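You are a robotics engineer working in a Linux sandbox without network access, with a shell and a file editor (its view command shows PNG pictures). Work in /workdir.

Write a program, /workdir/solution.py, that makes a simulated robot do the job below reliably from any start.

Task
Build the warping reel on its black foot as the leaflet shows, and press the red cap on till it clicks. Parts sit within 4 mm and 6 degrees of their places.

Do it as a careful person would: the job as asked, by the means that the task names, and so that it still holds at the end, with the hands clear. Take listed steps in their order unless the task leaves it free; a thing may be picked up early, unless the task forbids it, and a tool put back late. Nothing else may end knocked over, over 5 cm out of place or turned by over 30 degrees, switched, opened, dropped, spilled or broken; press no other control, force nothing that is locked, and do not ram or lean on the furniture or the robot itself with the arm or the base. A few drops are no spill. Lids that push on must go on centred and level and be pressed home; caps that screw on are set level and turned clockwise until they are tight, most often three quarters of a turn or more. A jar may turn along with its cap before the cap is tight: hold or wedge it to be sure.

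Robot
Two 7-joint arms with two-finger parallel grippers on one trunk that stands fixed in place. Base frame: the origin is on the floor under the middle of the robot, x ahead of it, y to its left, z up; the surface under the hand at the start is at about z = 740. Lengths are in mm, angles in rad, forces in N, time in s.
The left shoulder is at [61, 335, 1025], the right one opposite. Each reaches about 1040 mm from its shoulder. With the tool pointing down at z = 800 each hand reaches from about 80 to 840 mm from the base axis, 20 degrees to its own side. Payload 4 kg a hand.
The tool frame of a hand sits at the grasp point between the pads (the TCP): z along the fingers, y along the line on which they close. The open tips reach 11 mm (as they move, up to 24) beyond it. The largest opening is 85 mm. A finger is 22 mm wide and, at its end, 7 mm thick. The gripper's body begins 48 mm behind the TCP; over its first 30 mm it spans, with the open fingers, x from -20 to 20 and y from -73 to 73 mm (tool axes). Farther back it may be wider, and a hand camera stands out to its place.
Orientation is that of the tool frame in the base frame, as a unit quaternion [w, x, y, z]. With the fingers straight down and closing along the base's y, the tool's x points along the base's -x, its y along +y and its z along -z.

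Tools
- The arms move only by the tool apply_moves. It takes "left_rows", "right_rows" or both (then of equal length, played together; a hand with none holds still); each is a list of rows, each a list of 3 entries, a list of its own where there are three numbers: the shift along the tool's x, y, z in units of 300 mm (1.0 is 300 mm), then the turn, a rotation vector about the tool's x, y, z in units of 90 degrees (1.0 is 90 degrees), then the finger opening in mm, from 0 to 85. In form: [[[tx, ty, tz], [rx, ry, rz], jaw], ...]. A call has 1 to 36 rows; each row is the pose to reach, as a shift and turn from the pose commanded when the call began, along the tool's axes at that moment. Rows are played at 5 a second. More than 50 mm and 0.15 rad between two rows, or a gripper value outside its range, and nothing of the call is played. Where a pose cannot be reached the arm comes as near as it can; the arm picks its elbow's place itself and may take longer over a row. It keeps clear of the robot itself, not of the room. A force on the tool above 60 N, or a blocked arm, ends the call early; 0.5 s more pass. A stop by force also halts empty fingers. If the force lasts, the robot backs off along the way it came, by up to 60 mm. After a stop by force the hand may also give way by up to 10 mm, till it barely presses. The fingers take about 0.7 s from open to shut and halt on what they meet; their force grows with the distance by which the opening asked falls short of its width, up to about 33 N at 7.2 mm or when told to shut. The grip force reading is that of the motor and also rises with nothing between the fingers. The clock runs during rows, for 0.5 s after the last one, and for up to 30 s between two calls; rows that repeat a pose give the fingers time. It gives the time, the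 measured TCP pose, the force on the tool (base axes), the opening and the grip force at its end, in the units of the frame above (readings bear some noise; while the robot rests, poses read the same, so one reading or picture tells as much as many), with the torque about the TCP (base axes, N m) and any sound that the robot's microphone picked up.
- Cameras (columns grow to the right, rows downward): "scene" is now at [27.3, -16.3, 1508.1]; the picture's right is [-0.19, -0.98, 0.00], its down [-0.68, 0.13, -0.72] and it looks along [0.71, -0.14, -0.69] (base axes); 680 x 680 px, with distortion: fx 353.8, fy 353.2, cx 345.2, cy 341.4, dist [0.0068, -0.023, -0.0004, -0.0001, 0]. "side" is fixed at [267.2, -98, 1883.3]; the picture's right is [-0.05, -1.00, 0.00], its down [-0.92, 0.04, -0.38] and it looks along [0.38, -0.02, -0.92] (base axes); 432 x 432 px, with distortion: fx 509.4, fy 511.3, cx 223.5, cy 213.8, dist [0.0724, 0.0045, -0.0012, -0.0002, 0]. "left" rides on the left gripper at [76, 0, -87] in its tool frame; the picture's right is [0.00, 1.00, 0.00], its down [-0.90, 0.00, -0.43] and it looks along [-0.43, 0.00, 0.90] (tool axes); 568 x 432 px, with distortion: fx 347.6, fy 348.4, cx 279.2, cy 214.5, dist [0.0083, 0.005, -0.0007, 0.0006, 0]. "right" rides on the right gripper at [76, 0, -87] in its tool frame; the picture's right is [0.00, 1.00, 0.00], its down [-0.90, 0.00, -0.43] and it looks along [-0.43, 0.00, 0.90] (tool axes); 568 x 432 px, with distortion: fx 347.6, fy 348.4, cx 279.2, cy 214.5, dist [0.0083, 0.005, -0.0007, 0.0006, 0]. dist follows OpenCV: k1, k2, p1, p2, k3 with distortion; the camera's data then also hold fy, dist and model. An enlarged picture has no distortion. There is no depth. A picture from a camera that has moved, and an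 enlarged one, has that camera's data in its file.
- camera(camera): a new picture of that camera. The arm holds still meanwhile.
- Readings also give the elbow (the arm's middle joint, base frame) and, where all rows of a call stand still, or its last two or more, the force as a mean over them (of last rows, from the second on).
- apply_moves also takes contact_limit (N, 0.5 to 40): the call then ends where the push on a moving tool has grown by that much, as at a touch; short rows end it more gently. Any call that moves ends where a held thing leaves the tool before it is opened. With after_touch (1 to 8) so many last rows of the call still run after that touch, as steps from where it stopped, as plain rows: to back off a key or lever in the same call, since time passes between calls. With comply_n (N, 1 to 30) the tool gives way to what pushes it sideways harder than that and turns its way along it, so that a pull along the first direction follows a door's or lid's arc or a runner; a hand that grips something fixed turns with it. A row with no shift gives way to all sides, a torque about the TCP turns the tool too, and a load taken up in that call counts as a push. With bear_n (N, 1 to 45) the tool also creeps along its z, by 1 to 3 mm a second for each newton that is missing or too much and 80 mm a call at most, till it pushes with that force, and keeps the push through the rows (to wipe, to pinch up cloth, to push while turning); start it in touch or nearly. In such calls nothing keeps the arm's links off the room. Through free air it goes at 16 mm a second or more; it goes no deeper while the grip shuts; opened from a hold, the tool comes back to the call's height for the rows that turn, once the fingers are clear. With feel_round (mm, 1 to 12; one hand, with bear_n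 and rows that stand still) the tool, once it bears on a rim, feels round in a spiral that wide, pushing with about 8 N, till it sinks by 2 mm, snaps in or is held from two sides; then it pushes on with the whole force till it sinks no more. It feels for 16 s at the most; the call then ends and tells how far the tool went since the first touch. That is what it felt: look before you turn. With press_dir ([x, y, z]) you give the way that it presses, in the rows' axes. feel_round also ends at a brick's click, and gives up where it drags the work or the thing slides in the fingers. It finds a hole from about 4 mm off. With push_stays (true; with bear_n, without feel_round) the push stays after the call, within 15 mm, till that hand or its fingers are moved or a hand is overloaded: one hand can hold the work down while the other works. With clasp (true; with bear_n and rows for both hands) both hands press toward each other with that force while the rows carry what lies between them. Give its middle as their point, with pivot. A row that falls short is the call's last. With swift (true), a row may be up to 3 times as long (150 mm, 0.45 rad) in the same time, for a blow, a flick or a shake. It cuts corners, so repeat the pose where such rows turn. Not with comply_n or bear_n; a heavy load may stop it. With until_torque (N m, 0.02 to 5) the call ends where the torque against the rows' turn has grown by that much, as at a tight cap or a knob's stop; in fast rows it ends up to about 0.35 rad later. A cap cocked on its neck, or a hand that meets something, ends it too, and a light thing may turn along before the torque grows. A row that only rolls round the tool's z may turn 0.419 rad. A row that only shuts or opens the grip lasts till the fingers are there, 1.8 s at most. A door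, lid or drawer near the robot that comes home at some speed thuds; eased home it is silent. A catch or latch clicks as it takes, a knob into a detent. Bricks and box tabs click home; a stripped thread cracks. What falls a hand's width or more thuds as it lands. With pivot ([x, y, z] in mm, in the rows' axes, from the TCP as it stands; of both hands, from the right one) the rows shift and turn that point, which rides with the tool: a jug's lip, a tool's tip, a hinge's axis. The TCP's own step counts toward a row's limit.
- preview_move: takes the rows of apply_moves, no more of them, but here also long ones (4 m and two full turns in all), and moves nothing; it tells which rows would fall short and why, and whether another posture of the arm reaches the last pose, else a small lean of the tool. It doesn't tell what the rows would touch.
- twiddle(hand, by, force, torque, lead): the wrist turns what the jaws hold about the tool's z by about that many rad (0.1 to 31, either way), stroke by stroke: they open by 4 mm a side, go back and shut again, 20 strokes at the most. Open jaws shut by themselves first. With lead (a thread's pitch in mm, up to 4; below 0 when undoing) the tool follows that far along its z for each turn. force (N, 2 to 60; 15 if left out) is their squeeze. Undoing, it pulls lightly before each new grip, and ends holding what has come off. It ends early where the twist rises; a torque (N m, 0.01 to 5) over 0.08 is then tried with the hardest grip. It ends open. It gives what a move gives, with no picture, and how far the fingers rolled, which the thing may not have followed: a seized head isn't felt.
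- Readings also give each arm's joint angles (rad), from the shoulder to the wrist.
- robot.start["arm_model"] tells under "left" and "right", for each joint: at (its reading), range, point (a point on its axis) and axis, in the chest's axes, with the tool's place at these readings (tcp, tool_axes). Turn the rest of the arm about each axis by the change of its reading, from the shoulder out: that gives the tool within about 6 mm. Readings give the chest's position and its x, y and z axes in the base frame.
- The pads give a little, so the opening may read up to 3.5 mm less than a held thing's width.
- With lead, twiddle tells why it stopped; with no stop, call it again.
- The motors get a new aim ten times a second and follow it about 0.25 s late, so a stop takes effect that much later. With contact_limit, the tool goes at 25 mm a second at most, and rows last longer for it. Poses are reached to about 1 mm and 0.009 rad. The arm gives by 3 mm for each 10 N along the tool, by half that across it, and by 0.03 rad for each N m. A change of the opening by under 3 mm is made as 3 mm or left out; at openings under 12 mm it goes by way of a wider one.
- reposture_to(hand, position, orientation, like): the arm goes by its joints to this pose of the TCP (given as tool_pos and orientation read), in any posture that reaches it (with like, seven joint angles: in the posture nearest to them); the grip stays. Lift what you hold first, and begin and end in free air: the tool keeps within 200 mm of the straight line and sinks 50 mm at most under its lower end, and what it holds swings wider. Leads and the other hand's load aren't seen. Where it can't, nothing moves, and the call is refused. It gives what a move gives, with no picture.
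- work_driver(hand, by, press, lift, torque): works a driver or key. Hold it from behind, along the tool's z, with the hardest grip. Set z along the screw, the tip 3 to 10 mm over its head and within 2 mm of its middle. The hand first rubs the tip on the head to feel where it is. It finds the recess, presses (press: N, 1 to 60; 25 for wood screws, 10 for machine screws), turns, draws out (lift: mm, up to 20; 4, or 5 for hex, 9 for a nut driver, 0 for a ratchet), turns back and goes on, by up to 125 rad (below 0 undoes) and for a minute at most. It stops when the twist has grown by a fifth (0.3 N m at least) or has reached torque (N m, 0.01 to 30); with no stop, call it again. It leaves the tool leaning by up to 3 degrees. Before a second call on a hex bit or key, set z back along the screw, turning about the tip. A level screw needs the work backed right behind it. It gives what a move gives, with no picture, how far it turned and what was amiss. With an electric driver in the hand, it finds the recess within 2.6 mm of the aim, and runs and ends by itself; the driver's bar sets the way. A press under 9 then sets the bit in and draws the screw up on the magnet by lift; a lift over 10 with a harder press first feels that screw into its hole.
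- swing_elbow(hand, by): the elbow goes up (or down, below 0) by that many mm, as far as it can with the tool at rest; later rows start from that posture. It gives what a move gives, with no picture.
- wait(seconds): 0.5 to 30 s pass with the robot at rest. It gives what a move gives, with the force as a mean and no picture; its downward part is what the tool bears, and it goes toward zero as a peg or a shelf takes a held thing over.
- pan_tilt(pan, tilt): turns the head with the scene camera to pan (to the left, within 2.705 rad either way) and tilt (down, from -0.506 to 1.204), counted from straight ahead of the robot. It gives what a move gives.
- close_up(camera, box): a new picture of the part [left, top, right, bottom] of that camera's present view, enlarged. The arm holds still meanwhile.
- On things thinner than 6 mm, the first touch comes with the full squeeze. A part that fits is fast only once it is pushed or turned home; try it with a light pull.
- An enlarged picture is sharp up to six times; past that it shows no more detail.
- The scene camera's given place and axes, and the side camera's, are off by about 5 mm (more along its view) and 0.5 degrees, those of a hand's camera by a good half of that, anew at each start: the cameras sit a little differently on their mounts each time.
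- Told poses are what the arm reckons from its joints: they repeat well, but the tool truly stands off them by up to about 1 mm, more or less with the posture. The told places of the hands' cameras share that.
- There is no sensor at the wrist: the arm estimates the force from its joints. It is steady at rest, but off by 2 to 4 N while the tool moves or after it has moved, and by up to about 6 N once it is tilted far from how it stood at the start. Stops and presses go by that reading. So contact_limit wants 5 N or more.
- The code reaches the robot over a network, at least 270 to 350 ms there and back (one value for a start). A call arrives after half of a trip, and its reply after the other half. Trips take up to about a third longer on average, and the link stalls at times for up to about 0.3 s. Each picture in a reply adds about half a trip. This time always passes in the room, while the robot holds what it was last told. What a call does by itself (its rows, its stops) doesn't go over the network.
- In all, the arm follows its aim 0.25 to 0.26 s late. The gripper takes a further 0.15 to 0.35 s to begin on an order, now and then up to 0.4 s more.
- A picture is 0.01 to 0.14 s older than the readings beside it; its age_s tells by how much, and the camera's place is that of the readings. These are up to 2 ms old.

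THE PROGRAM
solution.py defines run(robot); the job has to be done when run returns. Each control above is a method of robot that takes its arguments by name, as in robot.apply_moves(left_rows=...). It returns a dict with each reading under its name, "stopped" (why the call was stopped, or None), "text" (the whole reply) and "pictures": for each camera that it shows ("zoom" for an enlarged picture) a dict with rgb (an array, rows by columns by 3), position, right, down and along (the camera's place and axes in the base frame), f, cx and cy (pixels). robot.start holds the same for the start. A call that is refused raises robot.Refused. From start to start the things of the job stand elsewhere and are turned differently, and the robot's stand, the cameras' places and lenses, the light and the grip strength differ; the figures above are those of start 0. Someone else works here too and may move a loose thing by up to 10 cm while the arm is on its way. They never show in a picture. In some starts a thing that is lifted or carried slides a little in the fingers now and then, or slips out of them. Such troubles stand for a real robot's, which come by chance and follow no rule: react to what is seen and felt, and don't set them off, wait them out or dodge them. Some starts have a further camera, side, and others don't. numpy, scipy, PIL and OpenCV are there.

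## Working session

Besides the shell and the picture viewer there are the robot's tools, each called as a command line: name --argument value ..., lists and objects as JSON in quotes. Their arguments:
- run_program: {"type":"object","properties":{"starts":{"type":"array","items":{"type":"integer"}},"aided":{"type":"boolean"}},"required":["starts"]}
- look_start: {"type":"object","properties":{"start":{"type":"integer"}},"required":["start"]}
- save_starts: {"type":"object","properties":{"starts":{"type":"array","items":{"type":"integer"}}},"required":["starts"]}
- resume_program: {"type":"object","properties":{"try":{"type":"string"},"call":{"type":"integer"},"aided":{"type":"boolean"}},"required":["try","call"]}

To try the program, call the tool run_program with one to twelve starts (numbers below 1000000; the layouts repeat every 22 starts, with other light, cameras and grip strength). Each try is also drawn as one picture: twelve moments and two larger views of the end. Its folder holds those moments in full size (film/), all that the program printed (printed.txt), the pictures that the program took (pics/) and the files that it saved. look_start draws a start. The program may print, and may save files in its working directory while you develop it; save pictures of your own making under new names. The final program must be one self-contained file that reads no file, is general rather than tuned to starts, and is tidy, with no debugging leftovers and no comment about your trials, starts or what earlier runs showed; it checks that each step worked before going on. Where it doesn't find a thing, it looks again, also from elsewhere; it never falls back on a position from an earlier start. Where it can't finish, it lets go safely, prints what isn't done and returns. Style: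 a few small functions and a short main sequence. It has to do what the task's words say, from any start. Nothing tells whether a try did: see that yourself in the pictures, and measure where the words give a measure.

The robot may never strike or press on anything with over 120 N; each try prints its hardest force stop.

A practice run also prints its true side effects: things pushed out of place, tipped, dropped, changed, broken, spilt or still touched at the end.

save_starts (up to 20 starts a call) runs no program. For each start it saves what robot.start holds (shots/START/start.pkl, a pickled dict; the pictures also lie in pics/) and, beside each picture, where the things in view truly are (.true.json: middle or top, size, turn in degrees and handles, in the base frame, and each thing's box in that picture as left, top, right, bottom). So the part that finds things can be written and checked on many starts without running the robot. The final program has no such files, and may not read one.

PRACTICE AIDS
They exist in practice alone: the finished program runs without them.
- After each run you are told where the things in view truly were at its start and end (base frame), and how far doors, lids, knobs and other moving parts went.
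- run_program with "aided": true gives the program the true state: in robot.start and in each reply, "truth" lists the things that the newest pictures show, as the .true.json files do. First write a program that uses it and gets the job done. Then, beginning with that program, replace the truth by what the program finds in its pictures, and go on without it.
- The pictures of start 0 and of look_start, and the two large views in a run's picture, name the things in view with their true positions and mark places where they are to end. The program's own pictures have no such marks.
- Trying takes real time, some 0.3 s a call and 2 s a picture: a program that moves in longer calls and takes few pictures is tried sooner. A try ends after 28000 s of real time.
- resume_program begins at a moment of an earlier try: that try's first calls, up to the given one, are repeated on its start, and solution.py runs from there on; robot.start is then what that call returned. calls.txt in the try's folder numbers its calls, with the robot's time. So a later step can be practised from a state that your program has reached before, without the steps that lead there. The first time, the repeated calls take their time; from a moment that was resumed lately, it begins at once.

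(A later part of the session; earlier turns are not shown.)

```bash
cd /workdir; ls; ls runs | tail -15; wc -l dev/p*.py; cat dev/build.sh; cat runs/039_start271/printed.txt | cut -c1-220 | head -300
```

```text
dev
dev_v1
pics
runs
shots
solution.py
start0
034_start234
035_start234
036_start234
037_start234
038_start244
039_start264
039_start265
039_start266
039_start267
039_start268
039_start269
039_start270
039_start271
039_start272
039_start273
   291 dev/p1_geom.py
   266 dev/p2_vision.py
   300 dev/p3_find.py
   338 dev/p4_hand.py
   125 dev/p5_grip.py
   301 dev/p6_bench.py
   346 dev/p7_job.py
     8 dev/pic.py
  1975 total
#!/bin/bash
# build.sh [final | nosave | path/to/bench_N.z]
cd /workdir; cat dev/p[0-9]_*.py > solution.py
if [ "$1" != final ]; then python3 - "$1" <<'E' >> solution.py
import sys,base64,os
a=sys.argv[1]; st=base64.b64encode(open(a,'rb').read()).decode() if os.path.isfile(a) else ''
print(open('dev/footer.py').read().replace('__SAVE__',str(a!='nosave')).replace('__STATE__',st).replace('__DROPS__',os.environ.get('DROPS','{}')))
E
fi
python3 -c "import ast;ast.parse(open('/workdir/solution.py').read())"; wc -l solution.py
[27s #6] fixtures foot [620.0, 42.7, 740.0] yaw -0.0 lean [0.0, -0.0] x [794.2, 26.7, 740.0] yaw -1.1 lean [-0.0, 0.0]
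[27s #7]    fit follow_foot foot [619.8, 41.4, 740.0] yaw -0.0 lean [0.0, 0.0] True 0.62
[27s #7] scan 1 cross arm 
[27s #7]       cross arm [634.7, 309.0, 755.0] yaw -2.8 lean [-0.0, 0.0] DOWN False 0.82
[27s #7]       cross arm [640.2, 419.5, 755.0] yaw -2.8 lean [-0.0, 0.0] DOWN False 0.81
[27s #7]       cross arm [637.5, 364.2, 755.0] yaw -2.8 lean [0.0, -0.0] False 0.78
[27s #7]       cross arm [614.4, 234.8, 755.0] yaw -17.0 lean [0.0, -0.0] False 0.78
[27s #7]    CPU scan 2.4
[27s #7]    CPU find_rack 1.6
[27s #7] scan 1 bearing ring 
[27s #7]       bearing ring [690.8, -288.0, 751.0] yaw 0.0 lean [-0.0, -0.0] False 0.84
[27s #7] scan 1 cap 
[27s #7]       cap [736.2, -122.7, 751.0] yaw 0.0 lean [0.0, 0.0] False 0.76
[27s #7] scan 1 stave 
[27s #7]       stave [707.2, -230.4, 823.8] yaw 0.6 lean [0.3, 0.3] False 0.62
[27s #7]       stave [648.5, -171.0, 823.8] yaw 0.6 lean [-0.3, 0.2] False 0.52
[27s #7]       stave [649.3, -231.1, 823.8] yaw 0.6 lean [-0.2, 0.1] False 0.52
[27s #7]       rack [638.9, -201.9, 740.0] yaw 0.6 lean [0.0, -0.0] False 0.8
[27s #7]    CPU scan 2.3
[49s #10]    travel left [0.27, 0.61] 2 0.61 now 0.99 [1.641, 0.977, 0.918, 1.831, 0.691, 0.433, -2.007]
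[60s #15] calib left [-3.54 -1.22  2.98] [-0.19 -0.05 -0.07] foot [635.4, 34.1, 740.0] yaw 0.0 lean [0.0, 0.0]
[89s #25] calib right [0.77 1.74 4.26] [-0.2   0.33 -0.09] foot [634.4, 36.8, 740.0] yaw 0.0 lean [0.0, 0.0]
[100s #28]    fit follow_foot foot [619.8, 41.4, 740.0] yaw -0.0 lean [0.0, 0.0] True 0.62
[100s #28] scan 1 cross arm 
[100s #28]       cross arm [634.5, 309.0, 755.0] yaw -2.8 lean [-0.0, 0.0] DOWN False 0.82
[100s #28]       cross arm [640.1, 419.3, 755.0] yaw -2.9 lean [-0.0, 0.0] DOWN False 0.82
[100s #28]       cross arm [637.4, 364.0, 755.0] yaw -2.8 lean [0.0, -0.0] False 0.79
[100s #28]       cross arm [614.2, 234.8, 755.0] yaw -17.0 lean [0.0, -0.0] False 0.78
[100s #28]    CPU scan 3.1
[100s #28] scan 1 bearing ring 
[100s #28]       bearing ring [690.8, -287.8, 751.0] yaw 0.0 lean [0.0, -0.0] False 0.83
[100s #28] scan 1 cap 
[100s #28]       cap [735.6, -123.0, 751.0] yaw 0.0 lean [0.0, 0.0] False 0.76
[100s #28] scan 1 stave 
[100s #28]       stave [707.5, -230.1, 823.9] yaw 0.8 lean [0.6, 0.1] False 0.64
[100s #28]       stave [649.4, -231.1, 823.9] yaw 0.8 lean [-0.1, 0.3] False 0.58
[100s #28]       stave [648.4, -171.0, 823.7] yaw 0.8 lean [-0.4, 0.2] False 0.54
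[100s #28]       stave [706.6, -170.8, 824.0] yaw 0.8 lean [0.1, 0.5] False 0.45
[100s #28]       rack [639.0, -201.8, 740.0] yaw 0.8 lean [0.0, -0.0] False 0.81
[116s #32]    fit inspect rack [649.9, -207.7, 740.0] yaw 0.3 lean [0.0, 0.0] True 0.69
[116s #32] scan 2 bearing ring sure
[116s #32]       bearing ring [704.1, -297.4, 749.4] yaw 90.4 lean [-0.3, -8.4] True 0.88
[116s #32]    CPU plan 1.7
[116s #32] TAKE bearing ring [704.1, -297.4, 749.4] yaw 90.4 lean [-0.3, -8.4] at [699.8, -306.7, 765.4] head 59 tilt 62
[125s #34]    fit take bearing ring [703.9, -297.9, 750.5] yaw 90.2 lean [-0.4, -8.6] True 0.95
[139s #42] took right 54.1 at [699.4, -307.0, 811.7] head 58 tilt 63 [-0.899, 1.393, -1.011, 1.443, -0.197, 0.553, 1.717]
[147s #43]    travel right [0.57, 0.59] 2 0.59 now 1.5 [0.349, 0.476, -0.403, 2.051, -0.744, -0.445, 0.724]
[147s #45] held bearing ring [583.2, 13.4, 959.1] yaw 60.0 lean [0.1, -2.1] moved [-0.8  1.5  0.4] [ 2.5  0.4 -0.1] 0.93
[147s #45]    fit follow_foot foot [634.1, 37.1, 740.0] yaw -0.0 lean [0.0, 0.0] True 0.57
[147s #45]    fit measure_seat x [634.6, 37.6, 740.0] yaw -0.0 lean [-0.0, -0.0] True 0.59
[147s #45] seat [634.6  37.6 770. ] at [576.8, 8.4, 976.4] head 28 tilt 55 [0.349, 0.476, -0.403, 2.051, -0.744, -0.445, 0.724]
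[155s #50] over: off [-1.000e-01  2.000e-01  1.839e+02]
[155s #51]    stopped: stopped in row 14 (right hand): the force on the tool changed by as much as was asked; the commanded pose now 
[159s #51]    held at [634.3  37.6 935.7] [-3.0, -3.3, -3.9]
[172s #52]    PRESS {'bear_n': 9, 'feel_round': 2} [627.8  33.2 953.1] [627.9  32.7 873.4] [-0.3, -2.7, -2.2] None
[176s #55]    stopped: stopped in row 13 (right hand): the force on the tool changed by as much as was asked; the commanded pose now 
[179s #55]    held at [634.4  36.9 771.6] [-1.3, -3.4, 1.6]
[179s #55] lowered: True off [ 0.1 -0.2  1.6] [-1.3, -3.4, 1.6]
[183s #58]    seated? bearing ring [634.1, 36.8, 771.8] yaw 60.0 lean [0.5, -0.3] 0.85 1.0
[194s #60]    travel right [-0.16, -0.08, -0.16] 4 1.21 now 1.63 [-1.04, 0.108, -0.468, 1.848, 0.042, 0.932, 0.04]
[202s #65]    fit inspect rack [649.9, -207.7, 740.0] yaw 0.3 lean [0.0, 0.0] False 0.0
[202s #65] scan 2 cross arm sure
[202s #65]       cross arm [654.6, 306.6, 754.8] yaw -3.5 lean [0.0, 0.7] DOWN True 0.86
[202s #65]       cross arm [657.9, 362.6, 754.9] yaw -3.5 lean [-0.1, -1.0] True 0.82
[202s #65]       cross arm [632.9, 231.6, 754.9] yaw -17.7 lean [-0.2, -0.6] True 0.82
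[202s #65]       cross arm [660.8, 418.3, 755.9] yaw -3.5 lean [0.1, 0.9] DOWN False 0.82
[202s #65]    CPU scan 5.0
[202s #65] TAKE cross arm [632.9, 231.6, 754.9] yaw -17.7 lean [-0.2, -0.6] at [582.3, 247.5, 773.2] head -18 tilt 35
[210s #67]    fit take cross arm [632.7, 230.8, 755.1] yaw -17.7 lean [-0.0, -0.6] True 0.86
[220s #73] took left 25.9 at [582.5, 246.7, 818.7] head -18 tilt 34 [0.047, 0.621, -0.049, 2.154, 0.421, -0.243, -0.204]
[227s #74]    travel left [1.4, 0.48] 2 1.4 now 0.66 [-0.449, 0.986, -1.307, 1.354, 0.639, 0.937, 0.541]
[227s #76] held cross arm [661.7, 46.6, 964.9] yaw -70.0 lean [0.4, -1.0] moved [ 0.  -0.4 -0.4] [1.1 0.4 0.1] 0.87
[227s #76]    fit follow_foot foot [635.5, 34.0, 740.0] yaw -0.0 lean [-0.0, -0.0] True 0.75
[227s #76]    fit measure_seat x [635.2, 33.7, 740.0] yaw -0.0 lean [-0.0, -0.0] True 0.63
[227s #76] seat [635.2  33.7 783. ] at [644.0, 96.3, 984.1] head -70 tilt 35 [-0.449, 0.986, -1.307, 1.354, 0.639, 0.937, 0.541]
[236s #82] over: off [ 2.000e-01 -1.000e-01  1.758e+02]
[252s #87] lowered: True off [ 0.4  0.3 -0. ] [0.6, 2.1, 1.0]
[255s #90]    seated? cross arm [636.1, 33.0, 781.8] yaw -69.7 lean [0.4, -0.3] 0.74 1.0
[255s #90] TAKE cross arm [654.6, 306.6, 754.8] yaw -3.5 lean [0.0, 0.7] DOWN at [601.7, 309.7, 773.0] head -4 tilt 35
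[263s #92]    fit take cross arm [654.5, 306.0, 755.1] yaw -3.6 lean [0.0, 0.6] DOWN True 0.91
[272s #98]    MISSED left [ 4.5  0.6 -4.2] [-0.4  0.5 -0. ] [0.368, 0.752, 0.471, 2.154, 0.695, -0.442, -0.778] at [601.1, 309.1, 783.3] head -4 tilt 35 2
[277s #103]    stopped: stopped in row 3 (left hand): the force on the tool changed by as much as was asked; the commanded pose now li
[280s #104] TROUBLE something is in the way of the fingers at the cross arm
[280s #104] took left 38.1 at [602.6, 308.5, 818.2] head -4 tilt 35 [0.319, 0.66, 0.407, 2.145, 0.761, -0.351, -0.81]
something is in the way of the fingers at the cross arm
[286s #106]    MISSED left [ 0.3 -2.8  5. ] [-0.9  0.   0.4] [-1.353, 0.169, -0.824, 1.84, 0.127, 0.927, -0.024] at [400.0, 560.0, 1030.0] head 30 tilt 15 19
[287s #107]    travel left [1.28, 1.34, 1.47] 3 1.47 now 1.55 [-1.342, 0.15, -0.82, 1.841, 0.131, 0.932, -0.052]
[291s #109]    fit follow_foot foot [635.2, 37.7, 740.0] yaw -0.0 lean [0.0, -0.0] True 0.59
[291s #109] scan 1 cross arm 
[291s #109]       cross arm [654.7, 414.8, 755.0] yaw -2.8 lean [-0.0, 0.0] DOWN False 0.82
[291s #109]       cross arm [649.7, 273.8, 755.0] yaw -4.1 lean [-0.0, 0.0] DOWN False 0.81
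[291s #109]       cross arm [652.0, 359.6, 755.0] yaw -2.8 lean [0.0, -0.0] False 0.78
[291s #109]    CPU scan 3.1
[291s #109]    CPU find_rack 1.6
[291s #109] scan 1 bearing ring 
[291s #109] scan 1 cap 
[291s #109]       cap [750.8, -127.6, 751.0] yaw 0.0 lean [0.0, 0.0] False 0.77
[291s #109] scan 1 stave 
[291s #109]       stave [721.8, -234.7, 823.9] yaw 0.9 lean [0.3, 0.2] False 0.62
[291s #109]       stave [663.8, -235.4, 823.7] yaw 0.9 lean [-0.3, 0.1] False 0.56
[291s #109]       stave [663.0, -175.2, 823.9] yaw 0.9 lean [-0.2, 0.1] False 0.55
[291s #109]       stave [720.7, -175.3, 823.8] yaw 0.9 lean [0.0, 0.3] False 0.46
[291s #109]       rack [653.4, -206.2, 740.0] yaw 0.9 lean [0.0, -0.0] False 0.81
[302s #113]    fit inspect rack [653.4, -206.2, 740.0] yaw 0.9 lean [0.0, -0.0] False 0.0
[302s #113] scan 2 cross arm sure
[302s #113]       cross arm [661.5, 418.7, 754.4] yaw -3.5 lean [0.1, 1.1] DOWN True 0.84
[302s #113]       cross arm [654.3, 275.4, 754.7] yaw -4.8 lean [0.0, 0.8] DOWN True 0.83
[302s #113]       cross arm [657.9, 362.3, 754.9] yaw -3.5 lean [0.0, -0.1] True 0.82
[302s #113]    CPU scan 4.0
[302s #113] TAKE cross arm [654.3, 275.4, 754.7] yaw -4.8 lean [0.0, 0.8] DOWN at [602.0, 279.5, 773.3] head -5 tilt 28
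[309s #115]    fit take cross arm [654.4, 275.0, 754.8] yaw -4.8 lean [0.1, 0.8] DOWN True 0.9
[318s #120] took left 25.9 at [602.3, 279.3, 818.9] head -5 tilt 28 [0.129, 0.623, 0.035, 2.011, 0.22, 0.019, -0.237]
[326s #121]    travel left [1.47, 1.33] 2 1.47 now 1.53 [0.848, 0.672, 0.147, 1.216, 0.398, 1.066, -1.278]
[326s #123] held cross arm [646.2, 10.3, 965.2] yaw 21.3 lean [-0.5, -0.3] DOWN moved [-0.2  0.2 -0.5] [-0.2  0.5 -0.1] 0.9
[326s #123]    fit follow_foot foot [635.1, 35.0, 740.0] yaw 0.0 lean [0.0, 0.0] True 0.77
[326s #123]    fit measure_seat x [635.4, 35.2, 740.1] yaw -0.0 lean [0.0, 0.0] True 0.72
[326s #123] seat [635.4  35.2 783. ] at [597.6, -9.0, 983.9] head 21 tilt 28 [0.848, 0.672, 0.147, 1.216, 0.398, 1.066, -1.278]
[335s #129] over: off [ 2.00e-01 -1.00e-01  1.76e+02]
[355s #134]    PRESS {'contact_limit': 16} [586.3  17.3 814.9] [586.8  16.8 814.7] [-0.6, -0.4, 0.2] None
[363s #135]    PRESS {'contact_limit': 16} [586.3  17.3 806.5] [586.6  17.2 806.8] [-1.4, 1.2, 0.4] None
[364s #136] lowered: True off [ 0.5 -0.1 -0.2] [-2.1, 0.3, 2.6]
[368s #139]    seated? cross arm [636.2, 34.6, 784.3] yaw 19.7 lean [1.3, 0.1] DOWN 0.78 1.0
[383s #145]    fit inspect rack [650.1, -208.0, 740.0] yaw -0.0 lean [-0.0, -0.0] True 0.75
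[383s #145] scan 2 stave sure
[383s #145]       stave [718.2, -238.2, 824.0] yaw -0.0 lean [-0.0, 0.0] True 0.66
[383s #145]       stave [718.2, -178.4, 825.0] yaw -0.0 lean [-0.0, 0.5] True 0.64
[383s #145]       stave [660.5, -237.7, 824.7] yaw -0.0 lean [-0.5, -0.1] True 0.59
[383s #145]       stave [660.4, -177.7, 824.9] yaw -0.0 lean [-0.4, 0.0] True 0.59
[383s #145]       rack [650.1, -208.0, 740.0] yaw -0.0 lean [-0.0, -0.0] False 0.75
[383s #145] TAKE stave [660.4, -177.7, 824.9] yaw -0.0 lean [-0.4, 0.0] at [657.3, -178.2, 874.1] head 12 tilt 28
[386s #147]    fit take stave [660.3, -177.7, 825.0] yaw -0.0 lean [-0.0, 0.0] True 0.66
[397s #152] took right 17.6 at [657.2, -178.4, 919.6] head 12 tilt 28 [0.138, 0.564, -0.185, 1.66, 0.305, 0.456, -0.309]
[401s #153]    travel right [1.5, 1.39] 2 1.5 now 1.49 [0.171, 0.609, -0.321, 1.55, 0.304, 0.536, -0.15]
[401s #155] held stave [653.9, -83.1, 884.2] yaw 15.0 lean [-0.1, 0.5] moved [-0.2  1.2  1. ] [-0.3 -0.  -0. ] 0.71
[401s #155]    fit follow_foot foot [634.4, 37.2, 740.0] yaw -0.0 lean [0.0, 0.0] True 0.76
[401s #155]    fit measure_seat x [673.2, -71.5, 782.4] yaw -70.4 lean [-0.0, 0.0] True 0.76
[401s #155] seat [673.2 -71.5 852. ] at [651.4, -85.4, 932.9] head 27 tilt 28 [0.171, 0.609, -0.321, 1.55, 0.304, 0.536, -0.15]
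[410s #161] over: off [ 0.4 -0.5 25.3]
[414s #162] lowered: True off [ 0.   0.1 -2.1] [-2.2, -1.6, 1.2]
[417s #165]    seated? stave [672.5, -70.9, 852.7] yaw 15.0 lean [0.1, -0.2] 0.74 1.0
[417s #165] TAKE stave [718.2, -178.4, 825.0] yaw -0.0 lean [-0.0, 0.5] at [715.5, -178.7, 874.3] head 16 tilt 28
[421s #167]    fit take stave [718.3, -177.5, 825.1] yaw -0.0 lean [-0.0, 0.0] True 0.69
[432s #172] took right 17.6 at [715.8, -178.5, 918.7] head 16 tilt 28 [0.051, 0.686, -0.271, 1.45, 0.274, 0.543, -0.141]
[443s #174]    travel right [1.4, 1.24] 2 1.4 now 1.41 [0.48, 0.728, -0.405, 1.356, 0.394, 0.628, -0.185]
[443s #176] held stave [579.0, 130.5, 883.7] yaw 29.8 lean [-0.2, 0.1] moved [-0.5  0.8  0.5] [-0.2  0.  -0. ] 0.64
[443s #176]    fit follow_foot foot [634.0, 36.1, 740.0] yaw -0.0 lean [-0.0, -0.0] True 0.79
[443s #176]    fit measure_seat x [596.0, 145.6, 783.9] yaw 109.1 lean [-0.0, 0.0] True 0.79
[443s #176] seat [596.  145.6 852. ] at [577.6, 127.8, 932.2] head 46 tilt 28 [0.48, 0.728, -0.405, 1.356, 0.394, 0.628, -0.185]
[453s #182] over: off [ 0.   0.3 25.1]
[456s #183] lowered: True off [ 0.1  0.3 -1.2] [-2.4, -3.3, 1.5]
[460s #186]    seated? stave [595.4, 145.7, 852.6] yaw 30.0 lean [0.2, -0.1] 0.74 1.0
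[460s #186] TAKE stave [660.5, -237.7, 824.7] yaw -0.0 lean [-0.5, -0.1] at [657.3, -238.4, 874.0] head 14 tilt 28
[466s #188]    fit take stave [660.1, -237.6, 824.9] yaw -0.0 lean [-0.0, 0.0] True 0.64
[481s #197] took right 17.6 at [657.0, -238.7, 919.7] head 14 tilt 28 [-0.072, 0.552, -0.284, 1.703, 0.241, 0.422, -0.096]
[491s #199]    travel right [1.44, 1.19] 2 1.44 now 1.32 [0.482, 0.88, -0.136, 0.981, 0.168, 0.799, -0.129]
[491s #201] held stave [724.5, 64.7, 883.0] yaw 15.0 lean [0.1, 0.0] moved [-0.4  0.9 -0. ] [-0.2  0.1  0. ] 0.71
[491s #201]    fit measure_seat x [743.0, 75.4, 782.8] yaw 19.8 lean [-0.0, -0.0] True 0.79
[491s #201] seat [743.   75.4 852. ] at [722.2, 62.2, 933.1] head 29 tilt 28 [0.482, 0.88, -0.136, 0.981, 0.168, 0.799, -0.129]
[500s #207] over: off [-0.5  0.3 25.6]
[504s #208] lowered: True off [-0.3  0.4 -1.4] [-2.6, 0.0, 0.0]
[508s #211]    seated? stave [742.3, 76.0, 852.5] yaw 15.0 lean [0.3, -0.1] 0.73 1.0
[508s #211] TAKE stave [718.2, -238.2, 824.0] yaw -0.0 lean [-0.0, 0.0] at [715.5, -238.8, 873.3] head 13 tilt 28
[513s #213]    fit take stave [717.9, -237.2, 824.5] yaw -0.0 lean [-0.1, -0.0] True 0.65
[524s #218] took right 17.6 at [714.8, -237.7, 919.0] head 13 tilt 28 [0.042, 0.648, -0.124, 1.496, 0.063, 0.515, 0.051]
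[530s #219]    travel right [1.48, 1.5] 2 1.5 now 1.56 [0.351, 0.422, -0.286, 1.874, 0.126, 0.382, 0.056]
[530s #221] held stave [508.3, -16.6, 883.0] yaw 30.2 lean [-0.1, 0.7] moved [0.1 0.7 0.2] [-0.5 -0.3  0. ] 0.65
[530s #221]    fit follow_foot foot [634.4, 36.5, 740.0] yaw 0.0 lean [-0.0, 0.0] True 0.73
[530s #221]    fit measure_seat x [525.2, -2.4, 783.8] yaw -160.4 lean [0.0, 0.0] True 0.66
[530s #221] seat [525.2  -2.4 852. ] at [506.8, -18.6, 932.2] head 43 tilt 28 [0.351, 0.422, -0.286, 1.874, 0.126, 0.382, 0.056]
[538s #226] over: off [-0.1  0.2 25. ]
[542s #227] lowered: True off [-0.   0.6 -1.3] [-2.9, -0.7, 0.2]
[545s #230]    seated? stave [521.2, -9.7, 846.7] yaw 29.7 lean [-4.0, -8.4] 0.34 1.0
[545s #230] TROUBLE the stave doesn't sit right
the stave doesn't sit right
[552s #232]    fit follow_foot foot [636.0, 38.9, 740.0] yaw -0.0 lean [0.0, -0.0] True 0.58
[552s #232] scan 1 cross arm 
[552s #232]       cross arm [654.8, 414.8, 755.0] yaw -2.8 lean [-0.0, 0.0] DOWN False 0.83
[552s #232]       cross arm [652.1, 359.6, 755.0] yaw -2.7 lean [0.0, -0.0] False 0.77
[552s #232]    CPU scan 1.5
[552s #232] scan 1 bearing ring 
[552s #232] scan 1 cap 
[552s #232]       cap [750.3, -127.6, 751.0] yaw 0.0 lean [0.0, 0.0] False 0.75
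[552s #232]    seated? stave [523.4, -12.6, 851.7] yaw -0.3 lean [-3.9, -8.2] 0.68 1.0
[552s #232] scan 1 stave 
[552s #232]       stave [523.4, -12.6, 851.7] yaw -0.3 lean [-3.9, -8.2] False 0.68
[552s #232]       rack [652.8, -205.7, 740.0] yaw 0.9 lean [0.0, -0.0] False 0.8
[563s #236]    fit inspect rack [649.5, -208.5, 740.0] yaw -0.0 lean [-0.0, -0.0] True 0.82
[563s #236]    seated? stave [520.8, -11.6, 854.8] yaw -0.3 lean [-4.0, -8.5] 0.66 1.0
[563s #236] scan 2 stave sure
[563s #236]       stave [520.8, -11.6, 854.8] yaw -0.3 lean [-4.0, -8.5] True 0.66
[563s #236]       rack [649.5, -208.5, 740.0] yaw -0.0 lean [-0.0, -0.0] False 0.82
[563s #236] TAKE stave [520.8, -11.6, 854.8] yaw -0.3 lean [-4.0, -8.5] at [515.1, -20.5, 903.0] head 35 tilt 36
[566s #238]    fit take stave [520.8, -11.0, 854.6] yaw -0.2 lean [-4.0, -8.6] True 0.62
[578s #244] took right 17.9 at [512.1, -26.4, 947.5] head 35 tilt 37 [0.243, 0.375, -0.358, 2.009, 0.099, 0.15, -0.044]
[580s #245]    travel right [1.51, 1.52] 2 1.52 now 1.61 [0.464, 0.414, -0.192, 1.876, 0.225, 0.38, -0.209]
[580s #247] held stave [504.9, -17.7, 880.7] yaw -0.4 lean [5.3, 3.3] moved [-5.5 -2.1 -1.9] [-3.4  5.1  0. ] 0.59
[580s #247]    fit follow_foot foot [624.8, 32.7, 740.0] yaw -0.0 lean [-0.0, -0.0] True 0.51
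[580s #247]    fit measure_seat x [512.2, -11.5, 784.5] yaw -158.8 lean [-0.0, -0.0] True 0.53
[580s #247] seat [512.2 -11.5 852. ] at [508.7, -16.9, 932.3] head 34 tilt 28 [0.464, 0.414, -0.192, 1.876, 0.225, 0.38, -0.209]
[589s #253] over: off [-0.6 -0.5 25.9]
[589s #254]    stopped: stopped in row 13 (right hand): the force on the tool changed by as much as was asked; the commanded pose now 
[592s #254]    held at [512.3 -11.5 859.4] [-1.8, -1.5, 3.5]
[592s #255]    stopped: stopped in row 5 (right hand): the force on the tool changed by as much as was asked; the commanded pose now l
[594s #255]    held at [512.7 -10.7 858.9] [-0.4, -2.0, 3.6]
[594s #256]    stopped: stopped in row 5 (right hand): the force on the tool changed by as much as was asked; the commanded pose now l
[596s #256]    held at [512.6 -10.7 858.8] [-2.2, -2.7, 4.1]
[596s #256] lowered: False off [0.4 0.8 6.8] [-2.2, -2.7, 4.1]
[598s #257] TROUBLE the stave doesn't go home
the stave doesn't go home
[600s #260] held stave [502.1, -19.7, 881.8] yaw 0.1 lean [-3.4, -2.1] moved [3.9 2.6 1. ] [ 2.1 -3.4  0. ] 0.68
[600s #260]    fit follow_foot foot [619.2, 30.6, 740.0] yaw 0.0 lean [0.0, 0.0] True 0.7
[600s #260]    fit measure_seat x [512.0, -10.3, 782.9] yaw -159.1 lean [0.0, -0.0] True 0.89
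[600s #260] seat [512.  -10.3 852. ] at [497.3, -24.5, 932.5] head 35 tilt 34 [0.522, 0.36, -0.112, 2.033, 0.274, 0.162, -0.262]
[609s #266] over: off [ 0.   0.5 24.9]
[613s #267] lowered: True off [-0.5 -0.  -0.7] [-0.8, -0.7, -0.2]
[616s #270]    seated? stave [511.0, -10.5, 852.6] yaw 0.0 lean [0.0, -0.1] 0.72 1.0
[622s #272]    fit follow_foot foot [620.0, 30.8, 740.0] yaw -0.0 lean [-0.0, -0.0] True 0.61
[622s #272]    upright? False 1 [663. -76.] 0.52 lean [ 8.2 -3.6] 0.74 glint False
[630s #276]    upright? False 2 [663. -76.] 0.41 lean [ 9.3 -3.9] 0.67 glint False
[630s #276]    seated? stave [671.7, -81.4, 853.9] yaw 0.3 lean [9.1, -3.7] 0.65 1.0
[630s #276] scan 2 stave sure
[630s #276]       stave [671.7, -81.4, 853.9] yaw 0.3 lean [9.1, -3.7] True 0.65
[630s #276]       rack [649.5, -208.5, 740.0] yaw -0.0 lean [-0.0, -0.0] False 0.73
[630s #276] TAKE stave [671.7, -81.4, 853.9] yaw 0.3 lean [9.1, -3.7] at [676.8, -85.0, 902.9] head 7 tilt 20
[634s #278]    fit take stave [672.0, -80.6, 853.7] yaw -0.2 lean [9.1, -4.0] True 0.72
[645s #283] took right 17.9 at [684.5, -87.4, 947.8] head 7 tilt 20 [0.365, 0.696, -0.003, 1.229, 0.0, 0.869, -0.26]
[647s #284]    travel right [1.47, 1.5] 2 1.5 now 1.64 [0.346, 0.559, -0.075, 1.604, 0.082, 0.492, -0.065]
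[647s #286] held stave [641.7, -83.8, 884.0] yaw 14.8 lean [-0.4, 0.1] moved [-0.5  1.1 -0.1] [-0.4 -0.2 -0. ] 0.71
[647s #286]    fit follow_foot foot [619.1, 31.3, 740.0] yaw -0.0 lean [0.0, 0.0] True 0.75
[647s #286]    fit measure_seat x [661.6, -76.3, 784.1] yaw -68.4 lean [0.0, -0.0] True 0.73
[647s #286] seat [661.6 -76.3 852. ] at [639.4, -86.2, 934.2] head 23 tilt 28 [0.346, 0.559, -0.075, 1.604, 0.082, 0.492, -0.065]
[656s #292] over: off [ 0.3 -0.6 24. ]
[660s #293] lowered: True off [-0.2 -0.2 -0.2] [-1.6, -1.9, 1.1]
[663s #296]    seated? stave [660.2, -76.9, 852.8] yaw 15.0 lean [0.0, 0.2] 0.75 1.0
[669s #298]    fit follow_foot foot [619.8, 30.8, 740.0] yaw -0.0 lean [-0.0, 0.0] True 0.61
[669s #298]    upright? True 1 [576. 138.] 0.75 lean [-0.6 -0. ] 0.75 glint False
[669s #298]    upright? False 1 [727.  75.] 0.39 lean [3.  9.4] 0.69 glint False
[677s #302]    upright? False 2 [727.  75.] 0.31 lean [4.3 9.5] 0.64 glint False
[677s #302]    seated? stave [732.1, 81.2, 853.4] yaw -0.4 lean [4.2, 9.7] 0.59 1.0
[677s #302] scan 2 stave sure
[677s #302]       stave [732.1, 81.2, 853.4] yaw -0.4 lean [4.2, 9.7] True 0.59
[677s #302]       rack [649.5, -208.5, 740.0] yaw -0.0 lean [-0.0, -0.0] False 0.73
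[677s #302] TAKE stave [732.1, 81.2, 853.4] yaw -0.4 lean [4.2, 9.7] at [733.0, 89.9, 902.0] head -8 tilt 27
[681s #304]    fit take stave [732.2, 81.4, 853.4] yaw -0.4 lean [4.2, 9.5] True 0.74
[697s #313]    MISSED left [-3.8  2.7  1.9] [-0.3 -0.9  0.1] [0.197, 0.754, -0.182, 1.19, 0.033, 0.752, -0.204] at [736.1, 97.3, 946.8] head -9 tilt 27 5
[697s #313] took left 17.9 at [733.0, 94.5, 944.0] head -9 tilt 26 [0.197, 0.754, -0.182, 1.19, 0.033, 0.752, -0.204]
[701s #315]    MISSED left [ 3.9 -5.4 -1.3] [1.3 1.1 0.1] [0.262, 0.689, -0.161, 1.368, 0.183, 0.593, -0.073] at [704.5, 85.1, 932.1] head -24 tilt 28 6
[702s #316]    travel left [1.39, 1.4, 1.4] 3 1.4 now 1.5 [0.25, 0.695, -0.18, 1.36, 0.168, 0.613, -0.058]
[702s #318] held stave [711.9, 81.0, 883.4] yaw -14.9 lean [-9.5, 4.6] moved [ 4.3 -3.2 -0.1] [-4.7 -9.2 -0.1] 0.58
[702s #318]    fit follow_foot foot [620.7, 28.5, 740.0] yaw 0.0 lean [0.0, -0.0] True 0.62
[702s #318]    fit measure_seat x [725.7, 78.6, 783.1] yaw 25.5 lean [0.0, 0.0] True 0.69
[702s #318] seat [725.7  78.6 852. ] at [704.6, 85.4, 932.5] head -24 tilt 28 [0.25, 0.695, -0.18, 1.36, 0.168, 0.613, -0.058]
[712s #324]    MISSED left [-2.1  4.4  1.6] [-1.2 -0.7 -0.4] [0.297, 0.859, -0.145, 0.972, 0.129, 1.016, -0.007] at [729.6, 81.3, 928.9] head -24 tilt 18 2
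[714s #325] over: off [-0.3 -0.2 25.1]
[717s #326] lowered: True off [1.5 1.2 0. ] [-1.4, 0.7, 2.4]
[721s #329]    seated? stave [738.8, 69.3, 854.0] yaw -14.9 lean [10.6, -4.8] 0.44 1.0
[721s #329] TROUBLE the stave doesn't sit right
the stave doesn't sit right
[727s #331]    fit follow_foot foot [619.7, 30.6, 740.0] yaw 0.0 lean [-0.0, 0.0] True 0.55
[727s #331] scan 1 cross arm 
[727s #331]       cross arm [655.1, 414.9, 755.0] yaw -2.8 lean [-0.0, 0.0] DOWN False 0.82
[727s #331]       cross arm [652.4, 359.6, 755.0] yaw -2.8 lean [0.0, -0.0] False 0.77
[727s #331]    CPU scan 1.7
[727s #331] scan 1 bearing ring 
[727s #331] scan 1 cap 
[727s #331]       cap [750.8, -127.4, 751.0] yaw 0.0 lean [0.0, 0.0] False 0.75
[727s #331]    seated? stave [705.2, 85.0, 848.8] yaw -0.4 lean [-13.6, -3.2] 0.55 0.86
[727s #331] scan 1 stave 
[727s #331]       stave [705.2, 85.0, 848.8] yaw -0.4 lean [-13.6, -3.2] False 0.55
[727s #331]       rack [653.1, -205.7, 740.0] yaw 0.9 lean [0.0, -0.0] False 0.8
[738s #335]    fit inspect rack [651.0, -209.6, 740.0] yaw 0.0 lean [-0.0, 0.0] True 0.77
[738s #335]    seated? stave [734.0, 73.9, 850.9] yaw 0.5 lean [9.4, -8.3] 0.38 0.99
[738s #335] scan 2 stave sure
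[738s #335]       rack [651.0, -209.6, 740.0] yaw 0.0 lean [-0.0, 0.0] False 0.77
[738s #335]    CPU scan 10.9
[754s #337]    fit follow_foot foot [619.5, 30.4, 740.0] yaw 0.0 lean [0.0, 0.0] True 0.57
[754s #337] scan 1 cross arm 
[754s #337]       cross arm [655.0, 415.1, 755.0] yaw -2.8 lean [-0.0, 0.0] DOWN False 0.81
[754s #337]       cross arm [652.4, 359.8, 755.0] yaw -2.8 lean [0.0, -0.0] False 0.77
[754s #337]    CPU scan 2.2
[754s #337] scan 1 bearing ring 
[754s #337] scan 1 cap 
[754s #337]       cap [750.7, -126.9, 751.0] yaw 0.0 lean [0.0, 0.0] False 0.74
[754s #337]    seated? stave [716.7, 81.2, 852.0] yaw 0.0 lean [-5.1, -0.6] 0.51 0.97
[754s #337] scan 1 stave 
[754s #337]       rack [653.1, -205.4, 740.0] yaw 0.9 lean [0.0, -0.0] False 0.8
[754s #337]    CPU scan 2.0
[768s #341]    fit inspect rack [649.9, -207.3, 740.0] yaw -0.0 lean [0.0, -0.0] True 0.75
[768s #341]    seated? stave [721.9, 85.5, 852.0] yaw 0.0 lean [0.0, 0.0] 0.0 0.0
[768s #341] scan 2 stave sure
[768s #341]       rack [649.9, -207.3, 740.0] yaw -0.0 lean [0.0, -0.0] False 0.75
[768s #341]    CPU scan 13.0
[788s #345]    fit inspect rack [650.3, -207.7, 740.0] yaw -0.1 lean [0.0, -0.0] True 0.87
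[788s #345]    seated? stave [721.9, 85.5, 852.0] yaw 0.0 lean [0.0, 0.0] 0.0 0.0
[788s #345] scan 2 stave sure
[788s #345]       rack [650.3, -207.7, 740.0] yaw -0.1 lean [0.0, -0.0] False 0.87
[788s #345]    CPU scan 13.5
[820s #351]    fit inspect rack [650.7, -210.5, 740.0] yaw -0.0 lean [0.0, -0.0] True 0.76
[820s #351]    seated? stave [734.7, 74.0, 851.3] yaw 1.0 lean [13.1, -8.1] 0.47 1.0
[820s #351] scan 2 stave sure
```

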